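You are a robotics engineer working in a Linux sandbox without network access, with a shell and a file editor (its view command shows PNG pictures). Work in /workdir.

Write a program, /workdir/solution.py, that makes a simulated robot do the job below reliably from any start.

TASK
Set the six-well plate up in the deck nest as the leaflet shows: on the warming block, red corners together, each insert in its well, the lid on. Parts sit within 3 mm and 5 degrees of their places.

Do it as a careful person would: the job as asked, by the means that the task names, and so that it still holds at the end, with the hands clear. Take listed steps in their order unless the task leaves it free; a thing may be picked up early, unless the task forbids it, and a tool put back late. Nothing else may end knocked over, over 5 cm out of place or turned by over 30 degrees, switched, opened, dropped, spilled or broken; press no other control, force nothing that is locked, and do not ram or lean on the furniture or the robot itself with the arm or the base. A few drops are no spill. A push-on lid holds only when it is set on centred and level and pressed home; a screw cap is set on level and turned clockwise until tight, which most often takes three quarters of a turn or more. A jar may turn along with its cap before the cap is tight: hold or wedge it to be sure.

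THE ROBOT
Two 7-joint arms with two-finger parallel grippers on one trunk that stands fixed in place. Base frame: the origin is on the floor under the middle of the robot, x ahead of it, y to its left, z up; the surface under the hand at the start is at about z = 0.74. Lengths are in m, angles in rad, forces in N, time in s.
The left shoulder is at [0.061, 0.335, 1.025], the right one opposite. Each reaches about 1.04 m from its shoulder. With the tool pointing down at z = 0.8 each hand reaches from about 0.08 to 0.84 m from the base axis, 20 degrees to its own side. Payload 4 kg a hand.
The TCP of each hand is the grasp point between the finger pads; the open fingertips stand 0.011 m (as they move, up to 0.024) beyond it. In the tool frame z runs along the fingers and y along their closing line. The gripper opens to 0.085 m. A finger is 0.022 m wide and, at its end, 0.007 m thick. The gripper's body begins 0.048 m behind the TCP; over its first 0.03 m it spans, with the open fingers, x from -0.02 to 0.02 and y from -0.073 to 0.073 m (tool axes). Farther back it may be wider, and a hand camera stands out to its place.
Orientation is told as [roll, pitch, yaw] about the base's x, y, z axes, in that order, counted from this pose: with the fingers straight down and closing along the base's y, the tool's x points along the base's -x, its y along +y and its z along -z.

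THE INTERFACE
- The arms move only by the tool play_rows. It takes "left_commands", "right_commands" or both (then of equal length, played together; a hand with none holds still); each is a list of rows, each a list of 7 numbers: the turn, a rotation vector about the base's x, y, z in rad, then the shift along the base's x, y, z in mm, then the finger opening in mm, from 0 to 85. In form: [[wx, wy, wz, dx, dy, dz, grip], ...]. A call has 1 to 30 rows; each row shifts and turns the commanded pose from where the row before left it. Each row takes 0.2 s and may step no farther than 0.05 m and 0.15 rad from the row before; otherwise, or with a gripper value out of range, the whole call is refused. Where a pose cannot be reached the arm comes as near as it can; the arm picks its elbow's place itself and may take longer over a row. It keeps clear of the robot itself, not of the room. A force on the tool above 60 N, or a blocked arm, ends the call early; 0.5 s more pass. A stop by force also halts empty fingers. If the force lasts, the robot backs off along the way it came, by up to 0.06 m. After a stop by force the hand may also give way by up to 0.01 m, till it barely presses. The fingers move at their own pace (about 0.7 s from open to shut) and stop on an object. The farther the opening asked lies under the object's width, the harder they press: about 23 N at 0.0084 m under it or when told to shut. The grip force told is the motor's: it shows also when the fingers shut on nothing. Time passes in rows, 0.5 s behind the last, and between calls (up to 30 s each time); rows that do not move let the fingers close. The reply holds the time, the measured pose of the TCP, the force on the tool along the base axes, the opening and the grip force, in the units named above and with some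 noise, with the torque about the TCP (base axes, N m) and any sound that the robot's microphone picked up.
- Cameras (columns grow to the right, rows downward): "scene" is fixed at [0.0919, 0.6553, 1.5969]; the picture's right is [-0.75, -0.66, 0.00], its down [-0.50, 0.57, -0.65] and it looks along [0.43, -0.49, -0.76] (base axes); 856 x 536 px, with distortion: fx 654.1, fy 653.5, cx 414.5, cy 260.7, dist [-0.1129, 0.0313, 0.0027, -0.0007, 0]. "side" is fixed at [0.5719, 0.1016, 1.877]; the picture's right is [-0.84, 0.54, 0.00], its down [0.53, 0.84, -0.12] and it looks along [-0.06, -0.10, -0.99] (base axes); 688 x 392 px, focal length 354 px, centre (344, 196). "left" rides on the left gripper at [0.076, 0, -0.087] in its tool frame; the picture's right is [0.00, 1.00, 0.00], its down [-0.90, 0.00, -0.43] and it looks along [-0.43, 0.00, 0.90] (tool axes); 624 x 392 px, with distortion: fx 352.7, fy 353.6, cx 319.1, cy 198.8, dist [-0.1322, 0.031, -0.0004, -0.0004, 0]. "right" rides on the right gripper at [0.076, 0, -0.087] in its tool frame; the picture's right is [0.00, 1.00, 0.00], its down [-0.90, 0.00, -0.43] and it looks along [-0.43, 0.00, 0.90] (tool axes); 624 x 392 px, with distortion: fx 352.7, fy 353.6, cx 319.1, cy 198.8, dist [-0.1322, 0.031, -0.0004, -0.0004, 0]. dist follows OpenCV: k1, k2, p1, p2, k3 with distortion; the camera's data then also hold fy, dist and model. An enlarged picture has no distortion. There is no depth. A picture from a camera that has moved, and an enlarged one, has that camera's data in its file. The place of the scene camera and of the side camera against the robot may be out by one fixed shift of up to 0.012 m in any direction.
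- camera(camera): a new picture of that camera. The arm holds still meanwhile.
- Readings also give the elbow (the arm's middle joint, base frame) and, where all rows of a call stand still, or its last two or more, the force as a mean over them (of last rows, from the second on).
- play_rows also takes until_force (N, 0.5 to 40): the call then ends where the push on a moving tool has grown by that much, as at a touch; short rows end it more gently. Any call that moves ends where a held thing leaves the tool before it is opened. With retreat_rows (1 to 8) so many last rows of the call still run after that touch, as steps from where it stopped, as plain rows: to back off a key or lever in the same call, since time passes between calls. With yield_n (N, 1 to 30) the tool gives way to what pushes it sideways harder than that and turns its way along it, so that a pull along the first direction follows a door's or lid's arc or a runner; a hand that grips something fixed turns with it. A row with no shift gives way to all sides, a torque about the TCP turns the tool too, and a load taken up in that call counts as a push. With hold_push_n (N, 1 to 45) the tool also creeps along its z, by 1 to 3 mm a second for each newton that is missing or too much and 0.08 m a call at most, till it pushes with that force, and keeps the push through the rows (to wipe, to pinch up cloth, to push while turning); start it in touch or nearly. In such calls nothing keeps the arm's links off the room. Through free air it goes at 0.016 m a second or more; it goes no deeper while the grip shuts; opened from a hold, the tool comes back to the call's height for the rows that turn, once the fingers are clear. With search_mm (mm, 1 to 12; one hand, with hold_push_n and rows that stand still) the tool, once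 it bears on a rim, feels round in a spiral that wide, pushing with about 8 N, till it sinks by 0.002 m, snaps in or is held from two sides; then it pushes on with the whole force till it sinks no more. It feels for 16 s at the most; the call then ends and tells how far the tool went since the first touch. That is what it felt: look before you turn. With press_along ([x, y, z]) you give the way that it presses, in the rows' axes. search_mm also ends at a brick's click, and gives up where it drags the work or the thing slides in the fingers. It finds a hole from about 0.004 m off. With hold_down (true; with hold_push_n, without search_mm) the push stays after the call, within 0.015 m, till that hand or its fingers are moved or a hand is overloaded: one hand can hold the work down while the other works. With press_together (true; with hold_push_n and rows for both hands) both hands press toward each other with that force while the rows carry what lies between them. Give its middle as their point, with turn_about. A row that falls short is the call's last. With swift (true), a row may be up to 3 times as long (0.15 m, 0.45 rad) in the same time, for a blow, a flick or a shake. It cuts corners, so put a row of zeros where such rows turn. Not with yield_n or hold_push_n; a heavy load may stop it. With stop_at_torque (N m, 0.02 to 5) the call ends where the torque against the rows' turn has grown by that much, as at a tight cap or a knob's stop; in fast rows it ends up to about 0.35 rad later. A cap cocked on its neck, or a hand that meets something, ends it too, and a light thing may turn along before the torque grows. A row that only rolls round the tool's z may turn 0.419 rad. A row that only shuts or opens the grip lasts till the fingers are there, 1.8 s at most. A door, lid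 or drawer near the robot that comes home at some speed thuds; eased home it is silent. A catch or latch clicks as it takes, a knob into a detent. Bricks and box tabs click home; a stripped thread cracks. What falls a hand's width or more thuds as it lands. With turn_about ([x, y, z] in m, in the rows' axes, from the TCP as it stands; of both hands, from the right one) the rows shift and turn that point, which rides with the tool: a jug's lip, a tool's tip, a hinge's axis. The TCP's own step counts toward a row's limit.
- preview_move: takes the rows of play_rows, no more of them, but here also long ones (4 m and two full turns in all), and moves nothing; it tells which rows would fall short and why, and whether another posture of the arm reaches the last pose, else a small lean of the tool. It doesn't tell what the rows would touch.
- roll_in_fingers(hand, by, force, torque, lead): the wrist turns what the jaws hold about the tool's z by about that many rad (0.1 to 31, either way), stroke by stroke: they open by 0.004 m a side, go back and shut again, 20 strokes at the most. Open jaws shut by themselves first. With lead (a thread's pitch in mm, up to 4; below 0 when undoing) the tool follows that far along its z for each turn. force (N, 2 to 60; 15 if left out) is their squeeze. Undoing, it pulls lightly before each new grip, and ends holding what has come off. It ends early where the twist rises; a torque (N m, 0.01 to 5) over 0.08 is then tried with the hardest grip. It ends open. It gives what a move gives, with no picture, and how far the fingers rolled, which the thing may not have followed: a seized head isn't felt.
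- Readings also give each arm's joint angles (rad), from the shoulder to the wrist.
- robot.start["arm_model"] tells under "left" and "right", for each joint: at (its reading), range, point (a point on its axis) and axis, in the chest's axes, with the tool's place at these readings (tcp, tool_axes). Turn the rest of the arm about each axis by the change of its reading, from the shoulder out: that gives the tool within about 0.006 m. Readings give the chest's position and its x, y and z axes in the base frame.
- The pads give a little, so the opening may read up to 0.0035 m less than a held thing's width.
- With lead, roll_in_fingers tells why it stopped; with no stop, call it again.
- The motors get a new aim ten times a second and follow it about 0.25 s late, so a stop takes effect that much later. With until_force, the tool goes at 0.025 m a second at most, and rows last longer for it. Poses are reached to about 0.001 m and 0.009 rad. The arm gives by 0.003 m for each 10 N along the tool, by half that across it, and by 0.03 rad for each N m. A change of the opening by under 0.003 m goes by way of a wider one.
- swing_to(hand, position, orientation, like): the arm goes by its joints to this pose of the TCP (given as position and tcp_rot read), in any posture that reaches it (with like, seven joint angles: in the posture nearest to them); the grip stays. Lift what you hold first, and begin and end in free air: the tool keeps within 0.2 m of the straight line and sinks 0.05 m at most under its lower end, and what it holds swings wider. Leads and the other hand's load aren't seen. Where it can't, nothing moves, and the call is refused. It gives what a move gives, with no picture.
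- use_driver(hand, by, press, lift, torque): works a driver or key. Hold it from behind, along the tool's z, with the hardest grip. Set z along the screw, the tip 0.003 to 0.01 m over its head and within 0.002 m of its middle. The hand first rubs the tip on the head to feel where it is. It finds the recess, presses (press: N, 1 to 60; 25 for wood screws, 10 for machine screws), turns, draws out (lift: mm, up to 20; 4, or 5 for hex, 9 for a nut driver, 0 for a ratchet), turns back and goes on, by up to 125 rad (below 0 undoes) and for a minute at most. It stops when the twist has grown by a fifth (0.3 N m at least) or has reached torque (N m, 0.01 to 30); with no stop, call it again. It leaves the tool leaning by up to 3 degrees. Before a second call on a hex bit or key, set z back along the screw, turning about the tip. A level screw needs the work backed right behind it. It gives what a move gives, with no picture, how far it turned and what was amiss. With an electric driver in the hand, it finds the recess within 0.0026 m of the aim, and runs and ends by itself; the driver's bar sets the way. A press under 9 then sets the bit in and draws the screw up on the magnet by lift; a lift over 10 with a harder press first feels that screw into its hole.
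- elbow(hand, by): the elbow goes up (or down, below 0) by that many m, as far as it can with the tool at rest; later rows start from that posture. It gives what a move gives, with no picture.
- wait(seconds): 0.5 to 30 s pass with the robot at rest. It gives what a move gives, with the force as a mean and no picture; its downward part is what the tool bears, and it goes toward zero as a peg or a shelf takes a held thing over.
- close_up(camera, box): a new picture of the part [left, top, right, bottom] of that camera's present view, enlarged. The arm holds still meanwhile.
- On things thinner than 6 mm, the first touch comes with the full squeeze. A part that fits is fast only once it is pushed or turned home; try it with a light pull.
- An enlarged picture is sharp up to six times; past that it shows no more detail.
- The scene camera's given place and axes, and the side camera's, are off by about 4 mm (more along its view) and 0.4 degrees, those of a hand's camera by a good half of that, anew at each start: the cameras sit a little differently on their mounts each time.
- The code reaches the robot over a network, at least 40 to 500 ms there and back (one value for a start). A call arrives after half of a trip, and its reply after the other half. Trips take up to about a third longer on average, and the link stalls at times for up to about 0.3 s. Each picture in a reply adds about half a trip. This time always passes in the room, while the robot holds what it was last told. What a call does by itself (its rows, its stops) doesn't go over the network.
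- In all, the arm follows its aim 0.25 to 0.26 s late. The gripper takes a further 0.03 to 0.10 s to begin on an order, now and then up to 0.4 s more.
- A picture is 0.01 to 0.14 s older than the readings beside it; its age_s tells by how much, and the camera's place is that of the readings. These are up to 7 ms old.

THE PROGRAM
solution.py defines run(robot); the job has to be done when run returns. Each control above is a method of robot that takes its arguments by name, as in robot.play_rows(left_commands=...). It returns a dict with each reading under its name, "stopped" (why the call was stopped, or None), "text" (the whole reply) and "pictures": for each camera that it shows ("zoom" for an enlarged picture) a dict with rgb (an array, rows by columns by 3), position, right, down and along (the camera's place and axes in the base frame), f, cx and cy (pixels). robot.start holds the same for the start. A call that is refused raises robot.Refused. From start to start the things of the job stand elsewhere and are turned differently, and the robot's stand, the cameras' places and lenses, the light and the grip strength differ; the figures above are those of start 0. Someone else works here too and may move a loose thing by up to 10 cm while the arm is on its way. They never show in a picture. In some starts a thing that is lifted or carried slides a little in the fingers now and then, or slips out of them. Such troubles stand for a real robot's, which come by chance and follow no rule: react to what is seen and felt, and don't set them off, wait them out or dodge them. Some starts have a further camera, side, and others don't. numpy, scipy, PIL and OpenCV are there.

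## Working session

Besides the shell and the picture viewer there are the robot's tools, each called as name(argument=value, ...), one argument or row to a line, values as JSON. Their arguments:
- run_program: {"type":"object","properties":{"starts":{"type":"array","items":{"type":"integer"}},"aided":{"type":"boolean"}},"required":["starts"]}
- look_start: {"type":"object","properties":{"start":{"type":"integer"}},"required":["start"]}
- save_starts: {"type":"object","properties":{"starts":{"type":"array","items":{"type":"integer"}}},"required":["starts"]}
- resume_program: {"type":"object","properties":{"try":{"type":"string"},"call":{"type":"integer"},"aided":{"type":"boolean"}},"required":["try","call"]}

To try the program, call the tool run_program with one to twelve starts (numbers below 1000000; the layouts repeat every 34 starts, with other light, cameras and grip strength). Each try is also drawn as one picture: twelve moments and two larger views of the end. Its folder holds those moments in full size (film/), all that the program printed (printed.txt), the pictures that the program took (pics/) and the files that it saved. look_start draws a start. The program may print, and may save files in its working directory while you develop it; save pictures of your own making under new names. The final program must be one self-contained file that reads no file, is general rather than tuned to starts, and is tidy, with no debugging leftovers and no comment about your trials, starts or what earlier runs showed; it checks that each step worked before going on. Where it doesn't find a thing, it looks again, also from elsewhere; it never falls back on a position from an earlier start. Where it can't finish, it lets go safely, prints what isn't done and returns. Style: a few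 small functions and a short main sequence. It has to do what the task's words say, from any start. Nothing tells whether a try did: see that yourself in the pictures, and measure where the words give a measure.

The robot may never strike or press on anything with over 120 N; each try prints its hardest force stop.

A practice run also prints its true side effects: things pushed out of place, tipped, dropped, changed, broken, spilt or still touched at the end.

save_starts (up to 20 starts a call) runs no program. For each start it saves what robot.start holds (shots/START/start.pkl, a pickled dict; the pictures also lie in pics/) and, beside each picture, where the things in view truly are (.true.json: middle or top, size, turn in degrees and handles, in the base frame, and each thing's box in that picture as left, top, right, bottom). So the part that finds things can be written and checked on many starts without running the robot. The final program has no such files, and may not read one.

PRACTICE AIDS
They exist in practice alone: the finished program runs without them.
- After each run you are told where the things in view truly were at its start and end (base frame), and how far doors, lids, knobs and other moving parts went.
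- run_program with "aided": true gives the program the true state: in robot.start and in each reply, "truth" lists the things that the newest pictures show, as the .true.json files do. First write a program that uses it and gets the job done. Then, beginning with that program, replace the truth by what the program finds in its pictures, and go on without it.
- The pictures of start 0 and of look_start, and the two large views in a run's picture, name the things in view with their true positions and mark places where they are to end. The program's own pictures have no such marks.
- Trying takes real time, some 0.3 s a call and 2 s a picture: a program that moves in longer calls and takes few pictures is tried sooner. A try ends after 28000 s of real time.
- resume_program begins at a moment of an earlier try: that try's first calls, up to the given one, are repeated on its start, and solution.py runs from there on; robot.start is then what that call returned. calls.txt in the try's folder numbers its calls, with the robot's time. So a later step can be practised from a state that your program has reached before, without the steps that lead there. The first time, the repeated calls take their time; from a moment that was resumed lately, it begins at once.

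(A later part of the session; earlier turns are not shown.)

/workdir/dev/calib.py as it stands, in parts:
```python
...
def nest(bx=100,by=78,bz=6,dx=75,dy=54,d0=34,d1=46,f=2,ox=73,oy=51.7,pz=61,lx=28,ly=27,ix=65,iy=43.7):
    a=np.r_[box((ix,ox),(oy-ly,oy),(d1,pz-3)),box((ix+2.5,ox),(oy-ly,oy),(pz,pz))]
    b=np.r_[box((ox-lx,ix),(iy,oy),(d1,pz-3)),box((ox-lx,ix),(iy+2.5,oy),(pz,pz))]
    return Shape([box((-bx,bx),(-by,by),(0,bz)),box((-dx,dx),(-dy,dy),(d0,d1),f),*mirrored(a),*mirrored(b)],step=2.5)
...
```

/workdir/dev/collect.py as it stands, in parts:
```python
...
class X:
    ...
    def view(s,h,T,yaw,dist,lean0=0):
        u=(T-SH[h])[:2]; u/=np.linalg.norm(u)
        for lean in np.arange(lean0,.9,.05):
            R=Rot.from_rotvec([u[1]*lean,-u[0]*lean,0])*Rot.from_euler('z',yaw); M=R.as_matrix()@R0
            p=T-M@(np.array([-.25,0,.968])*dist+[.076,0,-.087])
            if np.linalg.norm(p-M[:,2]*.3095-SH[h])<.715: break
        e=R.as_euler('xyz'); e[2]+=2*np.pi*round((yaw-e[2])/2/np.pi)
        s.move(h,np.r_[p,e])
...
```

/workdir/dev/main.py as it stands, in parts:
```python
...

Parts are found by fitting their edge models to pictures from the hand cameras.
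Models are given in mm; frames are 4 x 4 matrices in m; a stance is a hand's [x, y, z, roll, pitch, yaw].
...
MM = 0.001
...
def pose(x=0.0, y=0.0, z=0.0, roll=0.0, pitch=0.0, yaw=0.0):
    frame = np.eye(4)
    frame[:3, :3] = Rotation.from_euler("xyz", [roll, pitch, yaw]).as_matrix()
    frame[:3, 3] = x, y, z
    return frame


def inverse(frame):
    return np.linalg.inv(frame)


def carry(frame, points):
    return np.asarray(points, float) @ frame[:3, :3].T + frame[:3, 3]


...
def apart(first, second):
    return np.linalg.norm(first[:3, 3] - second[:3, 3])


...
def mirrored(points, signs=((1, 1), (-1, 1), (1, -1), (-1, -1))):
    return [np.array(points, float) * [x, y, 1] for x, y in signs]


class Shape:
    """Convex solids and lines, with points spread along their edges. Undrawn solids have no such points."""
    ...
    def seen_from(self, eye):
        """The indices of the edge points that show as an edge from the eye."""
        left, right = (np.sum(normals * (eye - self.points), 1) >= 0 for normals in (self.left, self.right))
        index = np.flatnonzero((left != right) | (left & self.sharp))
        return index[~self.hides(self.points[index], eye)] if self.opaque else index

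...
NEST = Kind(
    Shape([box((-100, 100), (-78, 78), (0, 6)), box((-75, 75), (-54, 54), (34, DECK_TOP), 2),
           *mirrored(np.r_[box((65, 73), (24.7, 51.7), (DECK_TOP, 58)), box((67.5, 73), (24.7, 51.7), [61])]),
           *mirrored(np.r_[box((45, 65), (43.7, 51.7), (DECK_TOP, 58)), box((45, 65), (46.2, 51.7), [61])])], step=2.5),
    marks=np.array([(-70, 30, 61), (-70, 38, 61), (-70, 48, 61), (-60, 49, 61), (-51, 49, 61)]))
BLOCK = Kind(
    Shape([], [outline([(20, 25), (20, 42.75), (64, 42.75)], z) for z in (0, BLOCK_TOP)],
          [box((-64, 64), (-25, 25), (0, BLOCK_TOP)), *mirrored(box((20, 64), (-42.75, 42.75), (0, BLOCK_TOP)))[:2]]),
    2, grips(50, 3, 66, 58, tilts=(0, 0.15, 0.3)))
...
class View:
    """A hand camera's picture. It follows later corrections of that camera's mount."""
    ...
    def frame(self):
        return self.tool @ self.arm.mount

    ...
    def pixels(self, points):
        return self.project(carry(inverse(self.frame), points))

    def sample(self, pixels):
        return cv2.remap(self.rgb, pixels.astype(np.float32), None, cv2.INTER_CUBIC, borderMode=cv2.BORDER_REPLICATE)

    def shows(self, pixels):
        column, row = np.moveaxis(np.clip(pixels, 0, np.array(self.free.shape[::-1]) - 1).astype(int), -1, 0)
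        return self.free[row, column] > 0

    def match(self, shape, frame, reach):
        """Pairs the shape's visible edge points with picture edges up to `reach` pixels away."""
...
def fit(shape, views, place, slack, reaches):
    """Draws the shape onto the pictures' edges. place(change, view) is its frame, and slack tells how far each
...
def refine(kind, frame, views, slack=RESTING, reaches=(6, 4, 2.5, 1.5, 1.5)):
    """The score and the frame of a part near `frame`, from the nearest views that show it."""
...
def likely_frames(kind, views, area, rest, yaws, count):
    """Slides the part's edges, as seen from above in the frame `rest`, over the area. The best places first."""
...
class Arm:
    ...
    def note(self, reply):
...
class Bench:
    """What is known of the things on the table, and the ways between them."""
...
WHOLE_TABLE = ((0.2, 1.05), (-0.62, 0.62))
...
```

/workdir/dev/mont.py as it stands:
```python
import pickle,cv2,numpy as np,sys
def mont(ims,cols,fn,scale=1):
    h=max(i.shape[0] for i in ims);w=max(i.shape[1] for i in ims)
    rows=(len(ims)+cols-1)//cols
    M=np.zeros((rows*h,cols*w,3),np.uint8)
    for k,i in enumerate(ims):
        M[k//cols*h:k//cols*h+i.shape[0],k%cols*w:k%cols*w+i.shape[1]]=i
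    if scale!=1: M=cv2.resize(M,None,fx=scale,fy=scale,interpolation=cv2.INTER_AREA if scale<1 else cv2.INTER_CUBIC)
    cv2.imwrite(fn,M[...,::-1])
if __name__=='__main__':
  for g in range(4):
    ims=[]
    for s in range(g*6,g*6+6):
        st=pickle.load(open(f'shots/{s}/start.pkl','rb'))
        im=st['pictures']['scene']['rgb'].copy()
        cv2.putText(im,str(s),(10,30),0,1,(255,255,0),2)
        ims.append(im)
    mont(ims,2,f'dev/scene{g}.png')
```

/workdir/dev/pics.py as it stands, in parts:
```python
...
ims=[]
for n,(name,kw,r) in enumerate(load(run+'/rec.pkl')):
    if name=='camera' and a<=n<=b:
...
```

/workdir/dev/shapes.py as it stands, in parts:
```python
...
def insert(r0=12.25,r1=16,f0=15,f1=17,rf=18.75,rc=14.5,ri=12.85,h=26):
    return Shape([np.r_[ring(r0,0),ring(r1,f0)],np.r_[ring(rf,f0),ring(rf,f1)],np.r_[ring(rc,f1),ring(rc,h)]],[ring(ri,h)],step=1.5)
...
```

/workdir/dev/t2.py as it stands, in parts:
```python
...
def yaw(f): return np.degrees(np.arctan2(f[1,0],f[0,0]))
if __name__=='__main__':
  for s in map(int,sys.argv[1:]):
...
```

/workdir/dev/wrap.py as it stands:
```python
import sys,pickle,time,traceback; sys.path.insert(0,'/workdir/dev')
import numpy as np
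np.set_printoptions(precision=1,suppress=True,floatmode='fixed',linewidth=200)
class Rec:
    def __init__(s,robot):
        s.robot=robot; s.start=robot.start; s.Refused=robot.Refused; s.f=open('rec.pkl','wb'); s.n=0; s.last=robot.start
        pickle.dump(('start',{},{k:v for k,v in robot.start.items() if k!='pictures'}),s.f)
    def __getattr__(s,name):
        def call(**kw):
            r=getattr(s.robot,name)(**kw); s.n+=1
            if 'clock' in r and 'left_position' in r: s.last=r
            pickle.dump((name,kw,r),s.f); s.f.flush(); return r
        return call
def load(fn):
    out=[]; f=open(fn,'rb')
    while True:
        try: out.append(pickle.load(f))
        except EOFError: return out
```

View /workdir/dev/a.png

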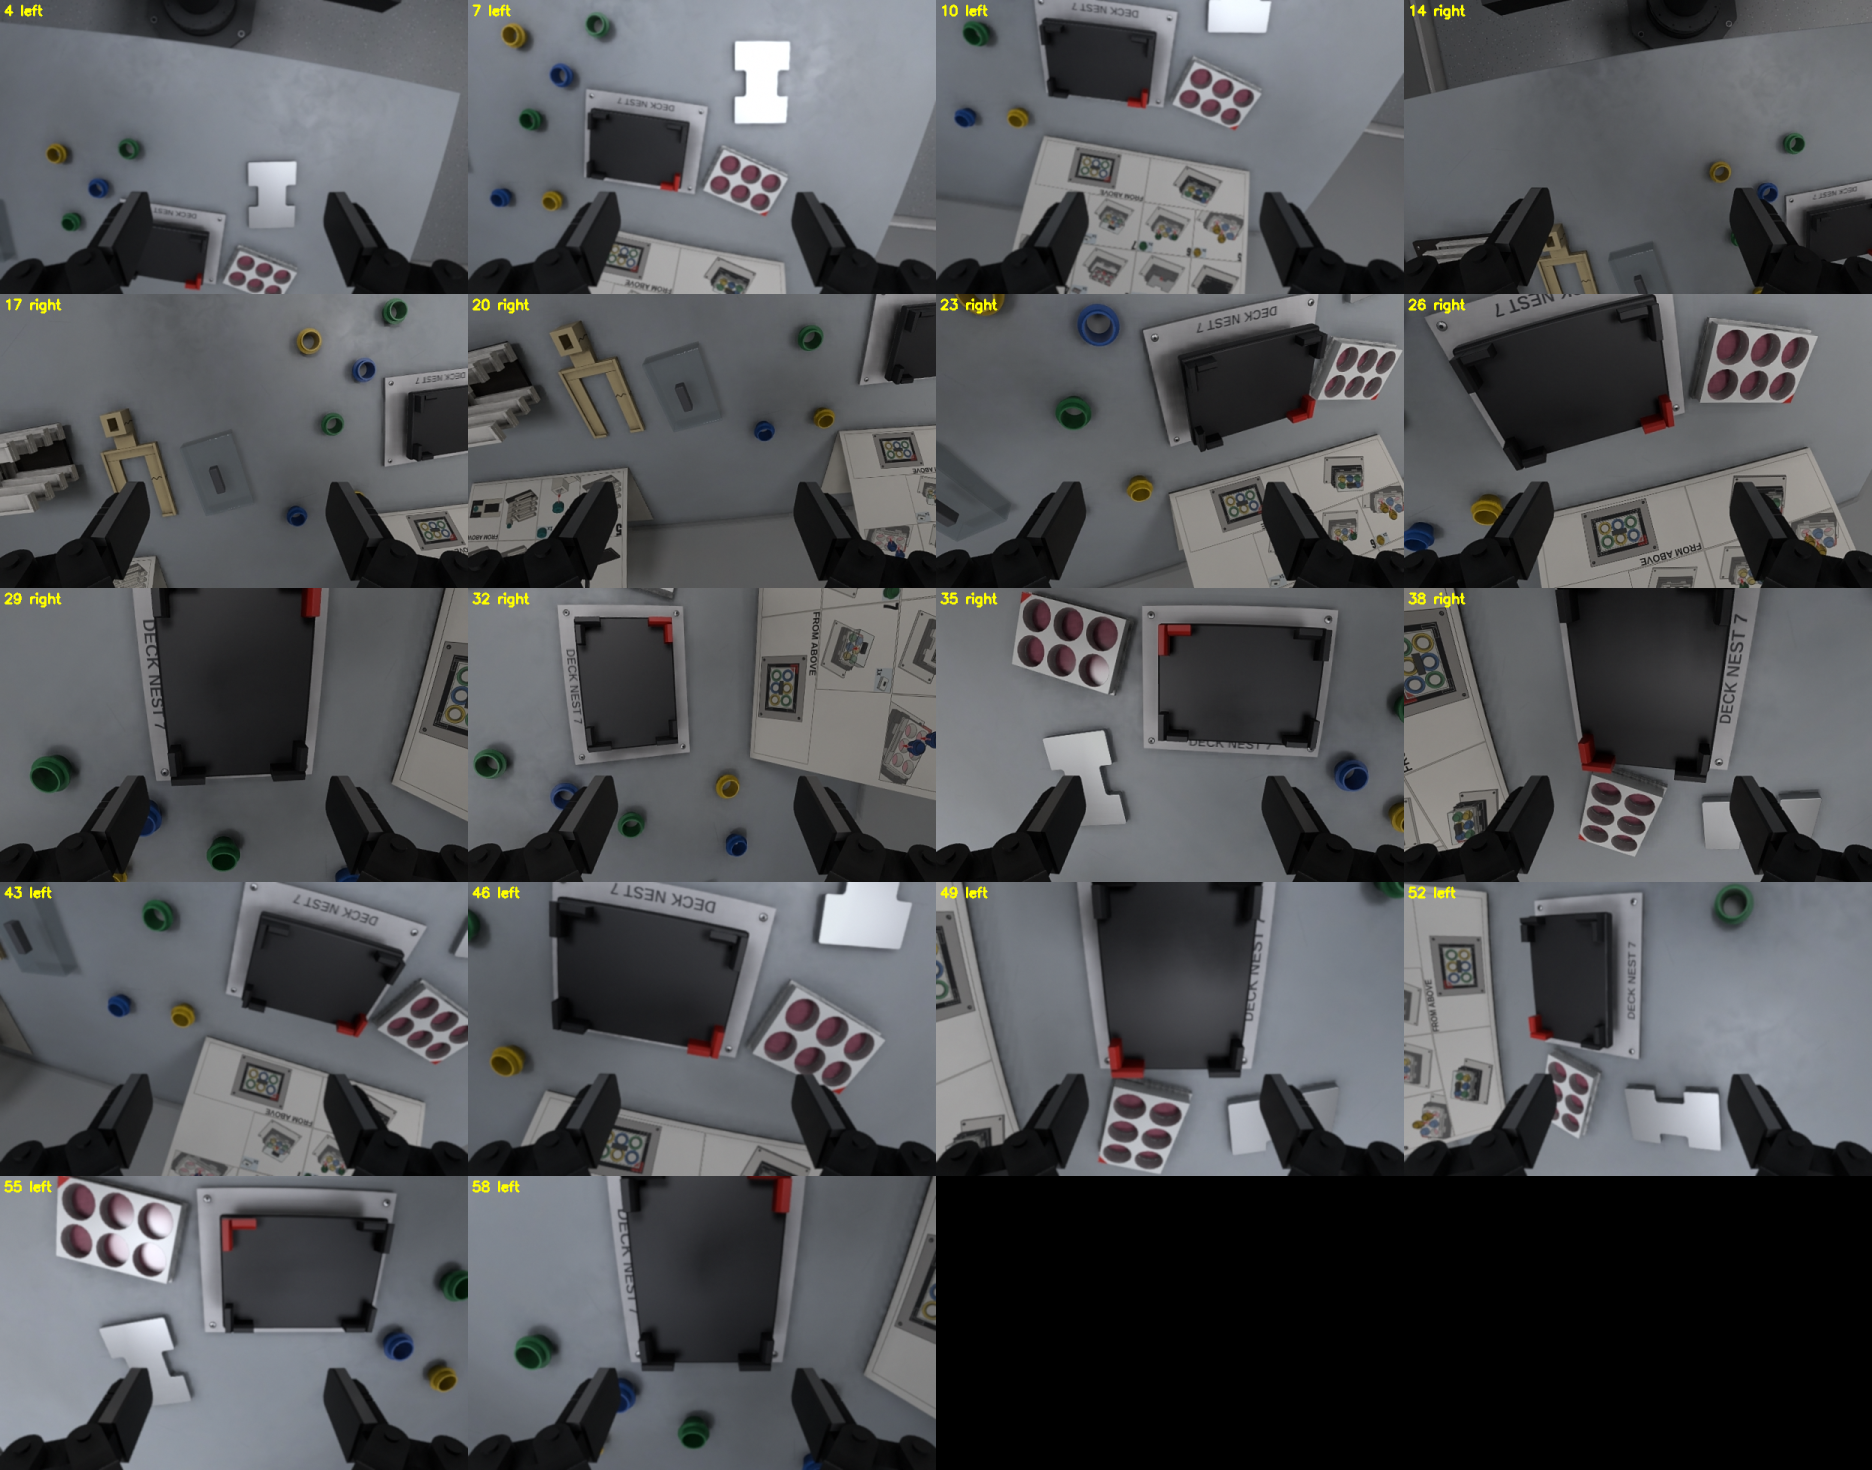

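```bash
cd /workdir/dev && cat > off.py <<'E'
import sys,time,glob; sys.path.insert(0,'/workdir/dev')
from wrap import *
import main as m
from main import *
from mont import mont
class Fake:
    def __init__(s,start): s.start=start
def rundir(run): return sorted(glob.glob(f'/workdir/runs/{run}'))[-1]
def views_of(run,upto=10**9):
    rec=load(rundir(run)+'/rec.pkl'); b=Bench(Fake(rec[0][2])); T={}; vs=[]
    for n,(name,kw,r) in enumerate(rec[:upto]):
        if name=='camera':
            a=b.arms[kw['camera']=='right']; a.note(last); v=View(a,r['pictures'][a.side]); v.n=n; v.raw=r['pictures'][a.side]['rgb']; v.gap=a.gap; v.stance=a.stance; v.truth=r.get('truth'); vs.append(v)
        elif 'left_position' in r: last=r
    return b,vs,rec
def calib(b,vs,nest,shape=None,slack=[0.01, 0.01, 0.02 * MM, 1e-4, 1e-4, 0.05],reaches=(12,8,5,3,2,1.5,1.5)):
    def place(change, view):
        mount = pose(*change.reshape(3, 6)[b.arms.index(view.arm)])
        return view.frame @ inverse(mount) @ inverse(view.frame) @ nest @ pose(*change[12:])
    score, change = fit(shape or NEST.shape, vs, place, ([3 * MM] * 3 + [0.007] * 3) * 2 + slack, reaches)
    for arm, mount in zip(b.arms, change.reshape(3, 6)): arm.mount = arm.mount @ pose(*mount)
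    return score,nest@pose(*change[12:]),change
def draw(view,shape,frame,sc=2,col=(0,255,0),im=None):
    if im is None: im=cv2.resize(view.raw,None,fx=sc,fy=sc,interpolation=cv2.INTER_CUBIC)
    idx=shape.seen_from(carry(inverse(frame),view.frame[:3,3])); U=view.pixels(carry(frame,shape.points[idx])); U=U[view.shows(U)]
    for u in U: cv2.circle(im,tuple(((u+.5)*sc-.5).round().astype(int)),0 if sc<4 else 1,col,-1)
    return im
def crop(view,shape,frame,sc=3,size=600):
    im=draw(view,shape,frame,sc); c=(view.pixels(carry(frame,(shape.low+shape.high)/2))*sc)
    return cv2.getRectSubPix(im,(size,size),(round(c[0])+.5,round(c[1])+.5))
def yaw(f): return np.degrees(np.arctan2(f[1,0],f[0,0]))
def show(f): return f"({f[0,3]*1000:.1f},{f[1,3]*1000:.1f},{f[2,3]*1000:.1f},{yaw(f):.1f})"
E
cat > t3.py <<'E'
from off import *
b,vs,rec=views_of('009_start17')
sc,N,c=calib(b,vs[6:],pose(.66,.12,.74,yaw=-np.pi/2)); print(sc,show(N),c*1000)
for f in likely_frames(BLOCK,vs,WHOLE_TABLE,pose(z=.74),np.arange(0,np.pi,.09),6):
    sc,g=refine(BLOCK,f,vs); print(show(f),round(sc,2),show(g))
F=pose(.532,.297,.74,yaw=np.radians(10))
ims=[]
for v in sorted(vs,key=lambda v:apart(v.frame,F)):
    sh=v.shows(v.pixels(carry(F,BLOCK.shape.points))).mean()
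    if sh>.5: sc,g=refine(BLOCK,F,[v]); print(v.n,round(sh,2),round(sc,2),show(g)); ims.append(crop(v,BLOCK.shape,F,3,500))
mont(ims,4,'a.png')
E
python t3.py
```

```text
0.5423164649976691 (659.9,120.0,740.0,-89.8) [ 0.4 -0.5 -4.6  3.0  2.7 -5.1  1.2 -0.3 -1.5 -2.8 -2.2 -4.0  0.0 -0.1  0.0 -0.0 -0.0  3.5]
(532.0,296.0,740.0,10.3) 0.48 (531.9,296.5,739.0,10.0)
(704.0,308.0,740.0,72.2) 0.24 (704.0,308.3,740.0,72.3)
(718.0,-414.0,740.0,5.2) 0.42 (718.8,-413.3,740.0,2.0)
(704.0,-416.0,740.0,5.2) 0.51 (705.4,-413.7,740.2,2.1)
(354.0,566.0,740.0,0.0) 0.26 (354.6,565.6,740.0,0.1)
(732.0,322.0,740.0,165.0) 0.24 (731.7,321.0,740.0,163.7)
49 0.53 0.48 (531.8,293.8,740.1,10.4)
35 0.75 0.73 (531.9,297.5,739.7,9.9)
55 0.74 0.57 (532.3,296.6,739.9,10.1)
52 1.0 0.41 (532.6,296.1,739.8,9.9)
7 1.0 0.71 (531.2,297.2,739.7,10.1)
4 1.0 0.68 (528.9,298.0,739.8,10.3)
```

View /workdir/dev/a.png

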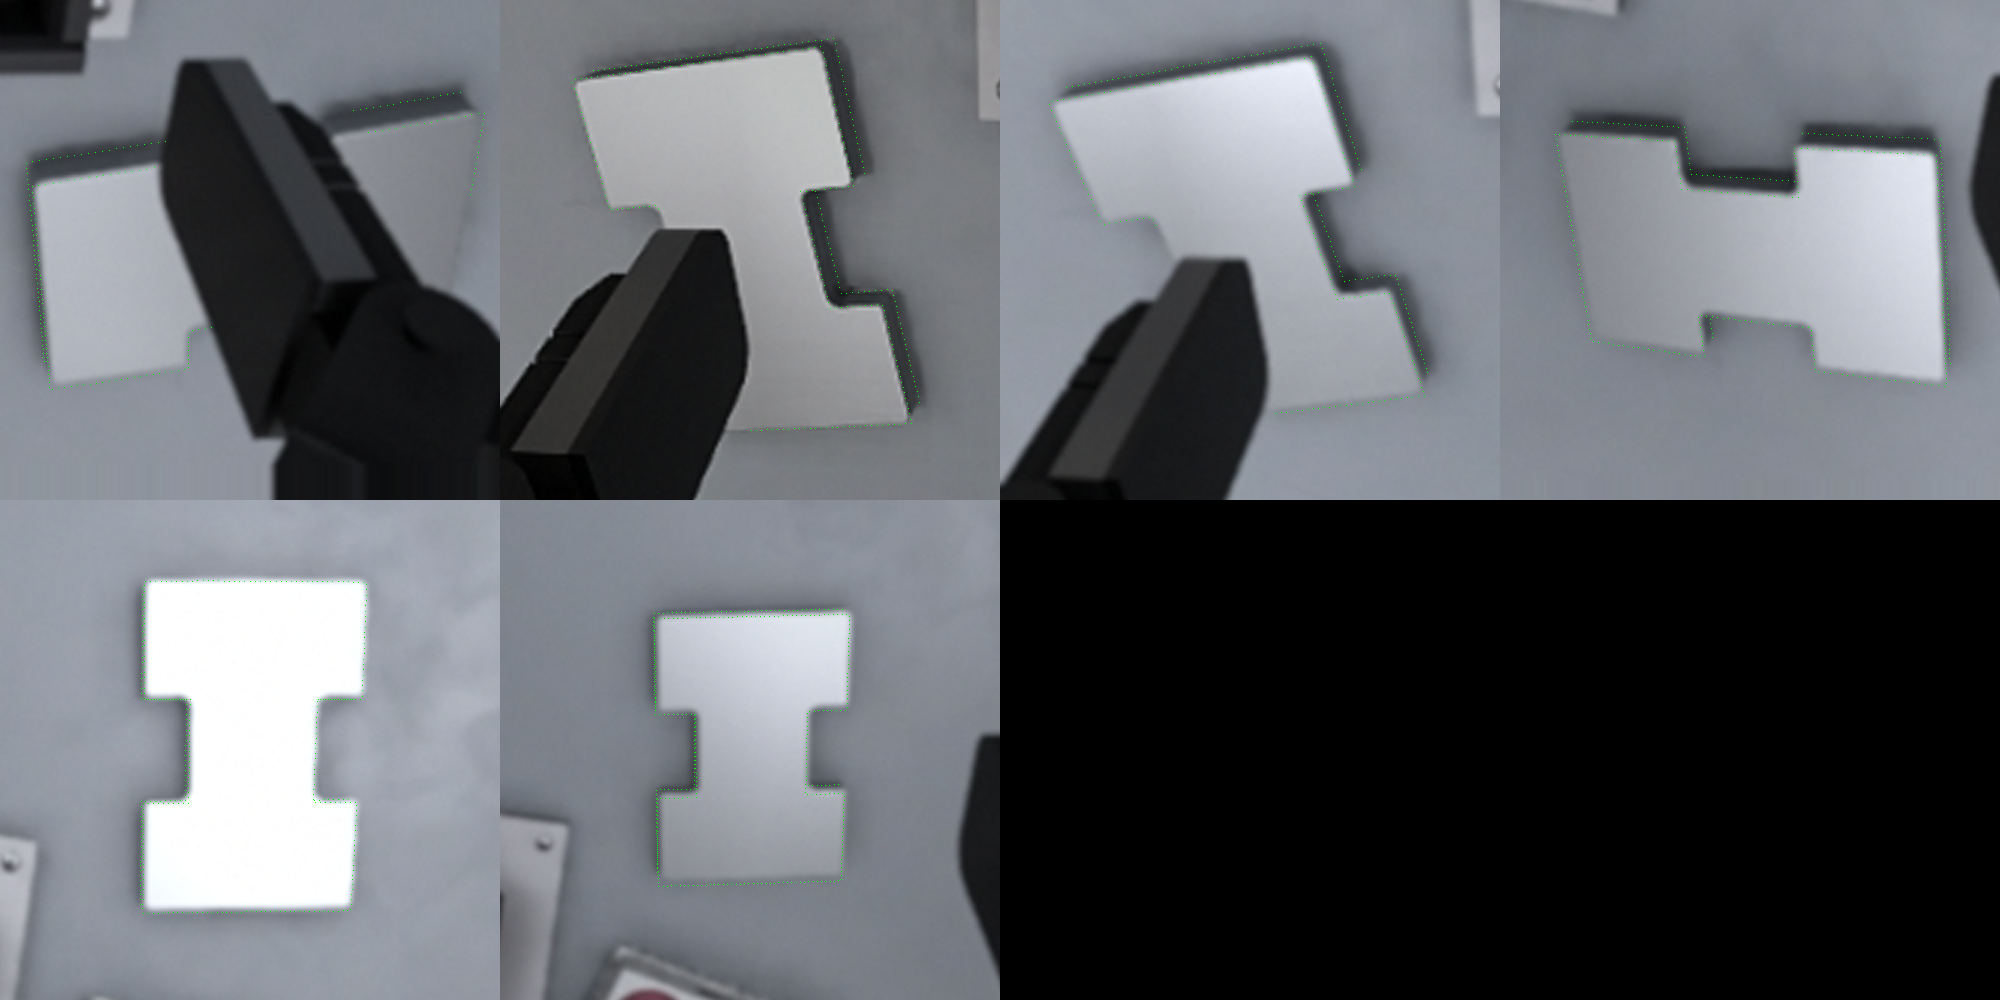

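```bash
cd /workdir/dev && cat > t3.py <<'E'
from off import *
b,vs,rec=views_of('009_start1')
sc,N,c=calib(b,vs[6:],pose(.56,-.03,.74,yaw=-np.pi/2)); print(sc,show(N),c*1000)
N=pose(.56,-.03,.74,yaw=-np.pi/2)
ims=[]
for k in (6,7,9,10):
    v=vs[k]; im=draw(v,NEST.shape,N,4); g=(255*(im/255.)**.6).astype(np.uint8); c=(v.pixels(carry(N,[0,0,.03]))*4)
    ims.append(cv2.getRectSubPix(g,(1300,1000),(round(c[0])+.5,round(c[1])+.5)))
mont(ims,2,'a.png',.77)
E
python t3.py
```

```text
0.5555891656838768 (560.0,-29.9,740.0,-89.9) [-0.5 -0.7  2.5  1.1 -0.3 -5.0  0.8 -1.0  4.4  2.9 -3.4  0.6 -0.1 -0.0  0.0  0.0 -0.0  1.5]
```

View /workdir/dev/a.png

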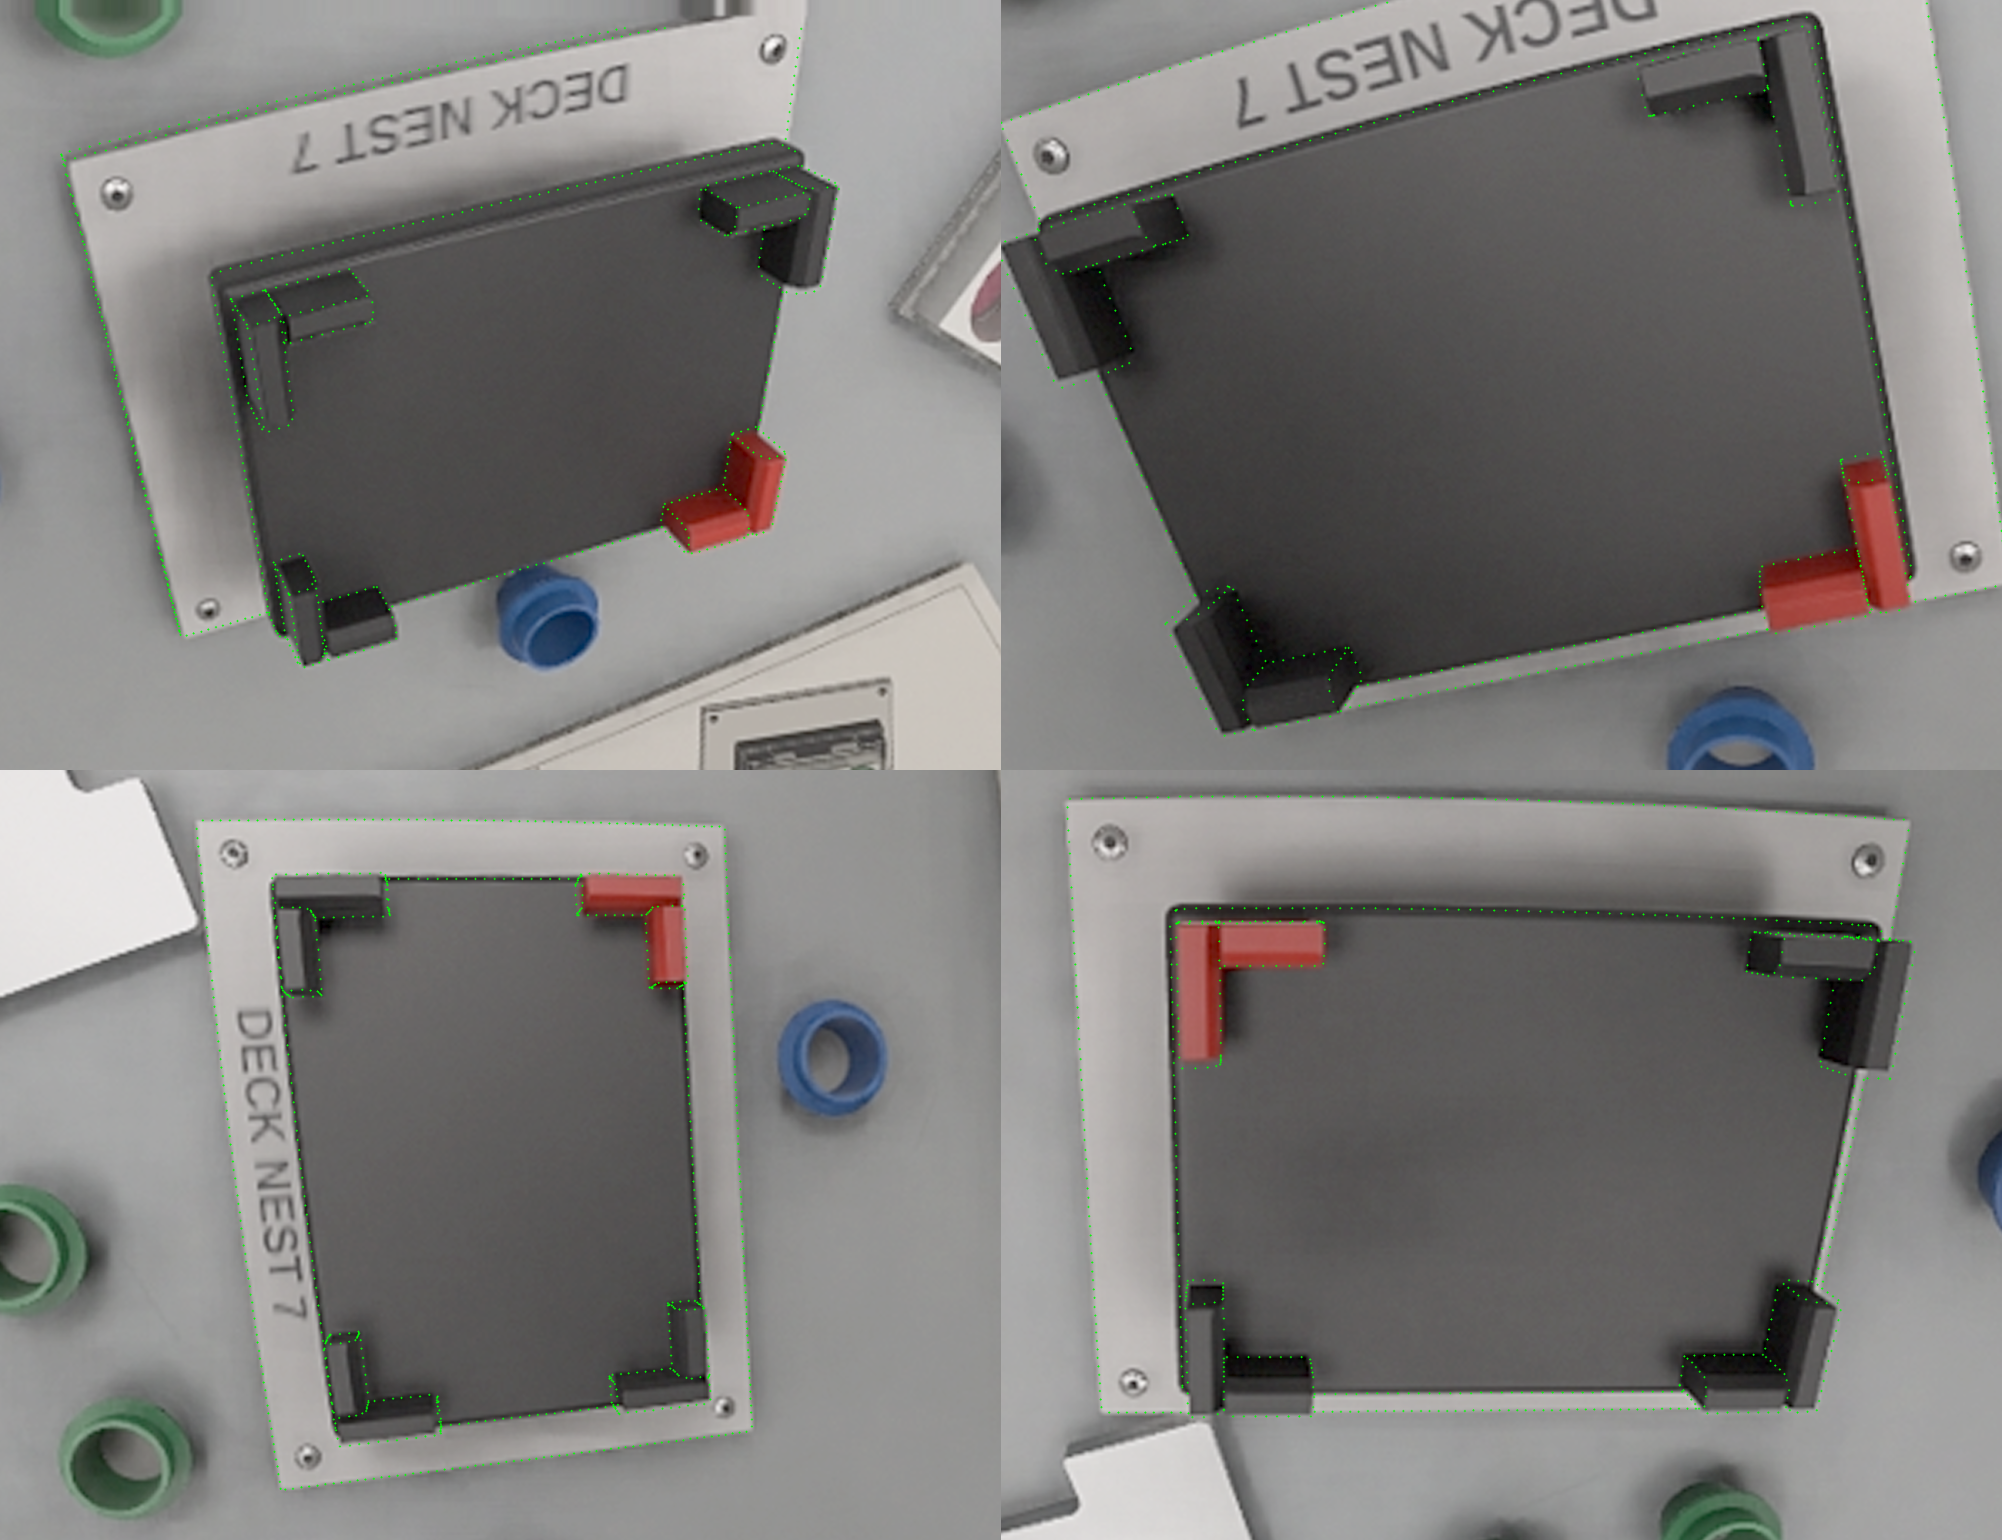

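```bash
cd /workdir/dev && cat > dims.py <<'E'
from off import *
from scipy.spatial import cKDTree
def nest(d,step=2.5):
    g=d
    return Shape([box((-g['bx'],g['bx']),(-g['by'],g['by']),(g['b0'],g['bz'])), box((-g['dx'],g['dx']),(-g['dy'],g['dy']),(g['d0'],g['d1']),g['f']),
      *mirrored(np.r_[box((g['ix'],g['ox']),(g['ly'],g['oy']),(g['d1'],g['pc'])),box((g['ix']+g['c'],g['ox']),(g['ly'],g['oy']),[g['pz']])]),
      *mirrored(np.r_[box((g['lx'],g['ix']),(g['iy'],g['oy']),(g['d1'],g['pc'])),box((g['lx'],g['ix']),(g['iy']+g['c'],g['oy']),[g['pz']])])],step=step)
def feats(s): 
    t=s.tangents; return np.c_[s.points*1000,3*t*t,3*t*np.roll(t,1,1),2*(s.left+s.right)]
def derivs(make,d,keys):
    s=make(d); D=[]
    for k in keys:
        s2=make({**d,k:d[k]+.05},.25); j=cKDTree(feats(s2)).query(feats(s))[1]; e=s2.points[j]-s.points
        e-=s2.tangents[j]*np.sum(e*s2.tangents[j],1)[:,None]; e/=.05
        e[np.linalg.norm(e,axis=1)>2.5*MM]=0; D.append(e)
    return s,np.array(D)
def solve(make,d,keys,groups,iters=(2.5,2,1.5,1.5,1.5),prior=1.0):
    """groups: list of dict(views, place(change,view), slack, change)"""
    d0=dict(d)
    for reach in iters:
        s,D=derivs(make,d,keys); tree=cKDTree(s.points)
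        n=len(keys)+sum(len(g['slack']) for g in groups); J=[];R=[];W=[]; o=len(keys); B=[]
        for gi,g in enumerate(groups):
            g['o']=o; sl=np.array(g['slack']); 
            for v in g['views']:
                F=g['place'](g['change'],v); P,U,A,S=v.match(s,F,reach)
                if not len(P): continue
                idx=tree.query(P)[1]
                res=lambda F,P: np.sum((v.pixels(carry(F,P))-U)*A,1)
                r=res(F,P); j=np.zeros((len(P),n))
                for k in range(len(keys)): j[:,k]=(res(F,P+D[k][idx]*.01)-r)*100*prior
                for k in range(len(sl)):
                    c=g['change'].copy(); c[k]+=sl[k]*1e-3; j[:,o+k]=(res(g['place'](c,v),P)-r)*1e3
                st=(v.sample((U+1.5*A)[None])[0]-v.sample((U-1.5*A)[None])[0]).mean(1)
                J.append(j);R.append(r);W.append(S*np.clip(abs(st)/15,.15,1)); B+= [(gi*2+(v.arm.side=='right'),x) for x in np.tanh(st/15)]
            o+=len(sl)
        J=np.concatenate(J);R=np.concatenate(R);W=np.concatenate(W);B=np.array(B)
        cur=np.r_[[(d[k]-d0[k])/prior for k in keys],*[g['change']/g['slack'] for g in groups]]; x=np.zeros(n)
        for _ in range(8):
            w=W/(1+((R+J@x)/(.35*reach))**2)**2/(.5*reach)**2; H=J.T*w@J+np.eye(n); x=-np.linalg.solve(H,J.T*w@R+cur)
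        for k,key in enumerate(keys): d[key]+=x[k]*prior
        for g in groups: g['change']=g['change']+x[g['o']:g['o']+len(g['slack'])]*g['slack']
        e=R+J@x; print(reach,'score',round(np.sum(W*np.exp(-(e/.8)**2))/W.sum(),3),'bias',[round(np.sum((w*e*B[:,1])[B[:,0]==i])/np.sum((w*B[:,1]**2)[B[:,0]==i]),2) for i in np.unique(B[:,0])][:16])
    sd=np.sqrt(np.diag(np.linalg.inv(H)))[:len(keys)]*prior
    print(', '.join(f"{k}={d[k]:.2f}±{s:.2f}" for k,s in zip(keys,sd)))
    return d
NESTS={0:(.56,.12),1:(.56,-.03),2:(.66,-.03),3:(.56,.07),5:(.66,.02),19:(.66,.02),17:(.66,.12),21:(.61,.07)}
if __name__=='__main__':
    groups=[]
    for run in sys.argv[1:]:
        b,vs,rec=views_of(run,75); N=pose(*NESTS[int(run.split('start')[1])],.74,yaw=-np.pi/2)
        calib(b,vs[6:18],N,slack=[1e-6]*6)
        def place(c,v,b=b,N=N): return v.frame@inverse(pose(*c.reshape(2,6)[b.arms.index(v.arm)]))@inverse(v.frame)@N
        groups.append(dict(views=[v for v in vs[:18] if v.shows(v.pixels(carry(N,NEST.shape.points))).mean()>.5],place=place,slack=([3*MM]*3+[.007]*3)*2,change=np.zeros(12),b=b))
    d=dict(bx=100,by=78,b0=0,bz=6,dx=75.5,dy=54.5,d0=34,d1=46.2,f=2,ix=65,ox=73,ly=25,oy=51.7,pc=58,c=2.5,pz=61,lx=45,iy=43.7)
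    solve(nest,d,list(d),groups)
    for g in groups:
        for a,c in zip(g['b'].arms,g['change'].reshape(2,6)):
            E=inverse(CAMERA_MOUNT)@a.mount@pose(*c); print(c*1000,E[:3,3]*1000,Rotation.from_matrix(E[:3,:3]).as_rotvec()*1000)
E
python dims.py 009_start1 009_start17
```

```text
2.5 score 0.793 bias [np.float64(-0.0), np.float64(-0.06), np.float64(0.1), np.float64(-0.07)]
2 score 0.812 bias [np.float64(-0.0), np.float64(-0.05), np.float64(0.09), np.float64(-0.07)]
1.5 score 0.824 bias [np.float64(0.0), np.float64(-0.03), np.float64(0.08), np.float64(-0.05)]
1.5 score 0.827 bias [np.float64(0.0), np.float64(-0.03), np.float64(0.08), np.float64(-0.05)]
1.5 score 0.827 bias [np.float64(0.0), np.float64(-0.03), np.float64(0.08), np.float64(-0.05)]
bx=99.73±0.02, by=77.69±0.02, b0=0.06±0.14, bz=7.34±0.05, dx=75.81±0.03, dy=54.82±0.02, d0=32.30±0.11, d1=45.92±0.07, f=3.11±0.10, ix=64.56±0.03, ox=72.45±0.03, ly=26.13±0.03, oy=51.33±0.02, pc=58.60±0.16, c=3.51±0.22, pz=61.02±0.06, lx=45.16±0.02, iy=43.55±0.03
[-0.2 -0.4 -0.4 -2.4  0.4  0.3] [-0.5 -0.9  2.2] [-0.6 -0.7 -3.8]
[-0.4  0.8  0.0  2.2  0.8 -0.2] [ 0.4 -0.7  4.4] [ 3.6 -2.5  1.2]
[-0.2 -1.6 -0.9 -6.2  0.1  3.2] [ 0.4 -2.3 -5.4] [-3.8  1.8 -1.1]
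[ 0.3  0.5  0.0  1.0 -0.7  1.2] [ 1.4 -0.0 -1.5] [-2.2 -2.7 -1.7]
```

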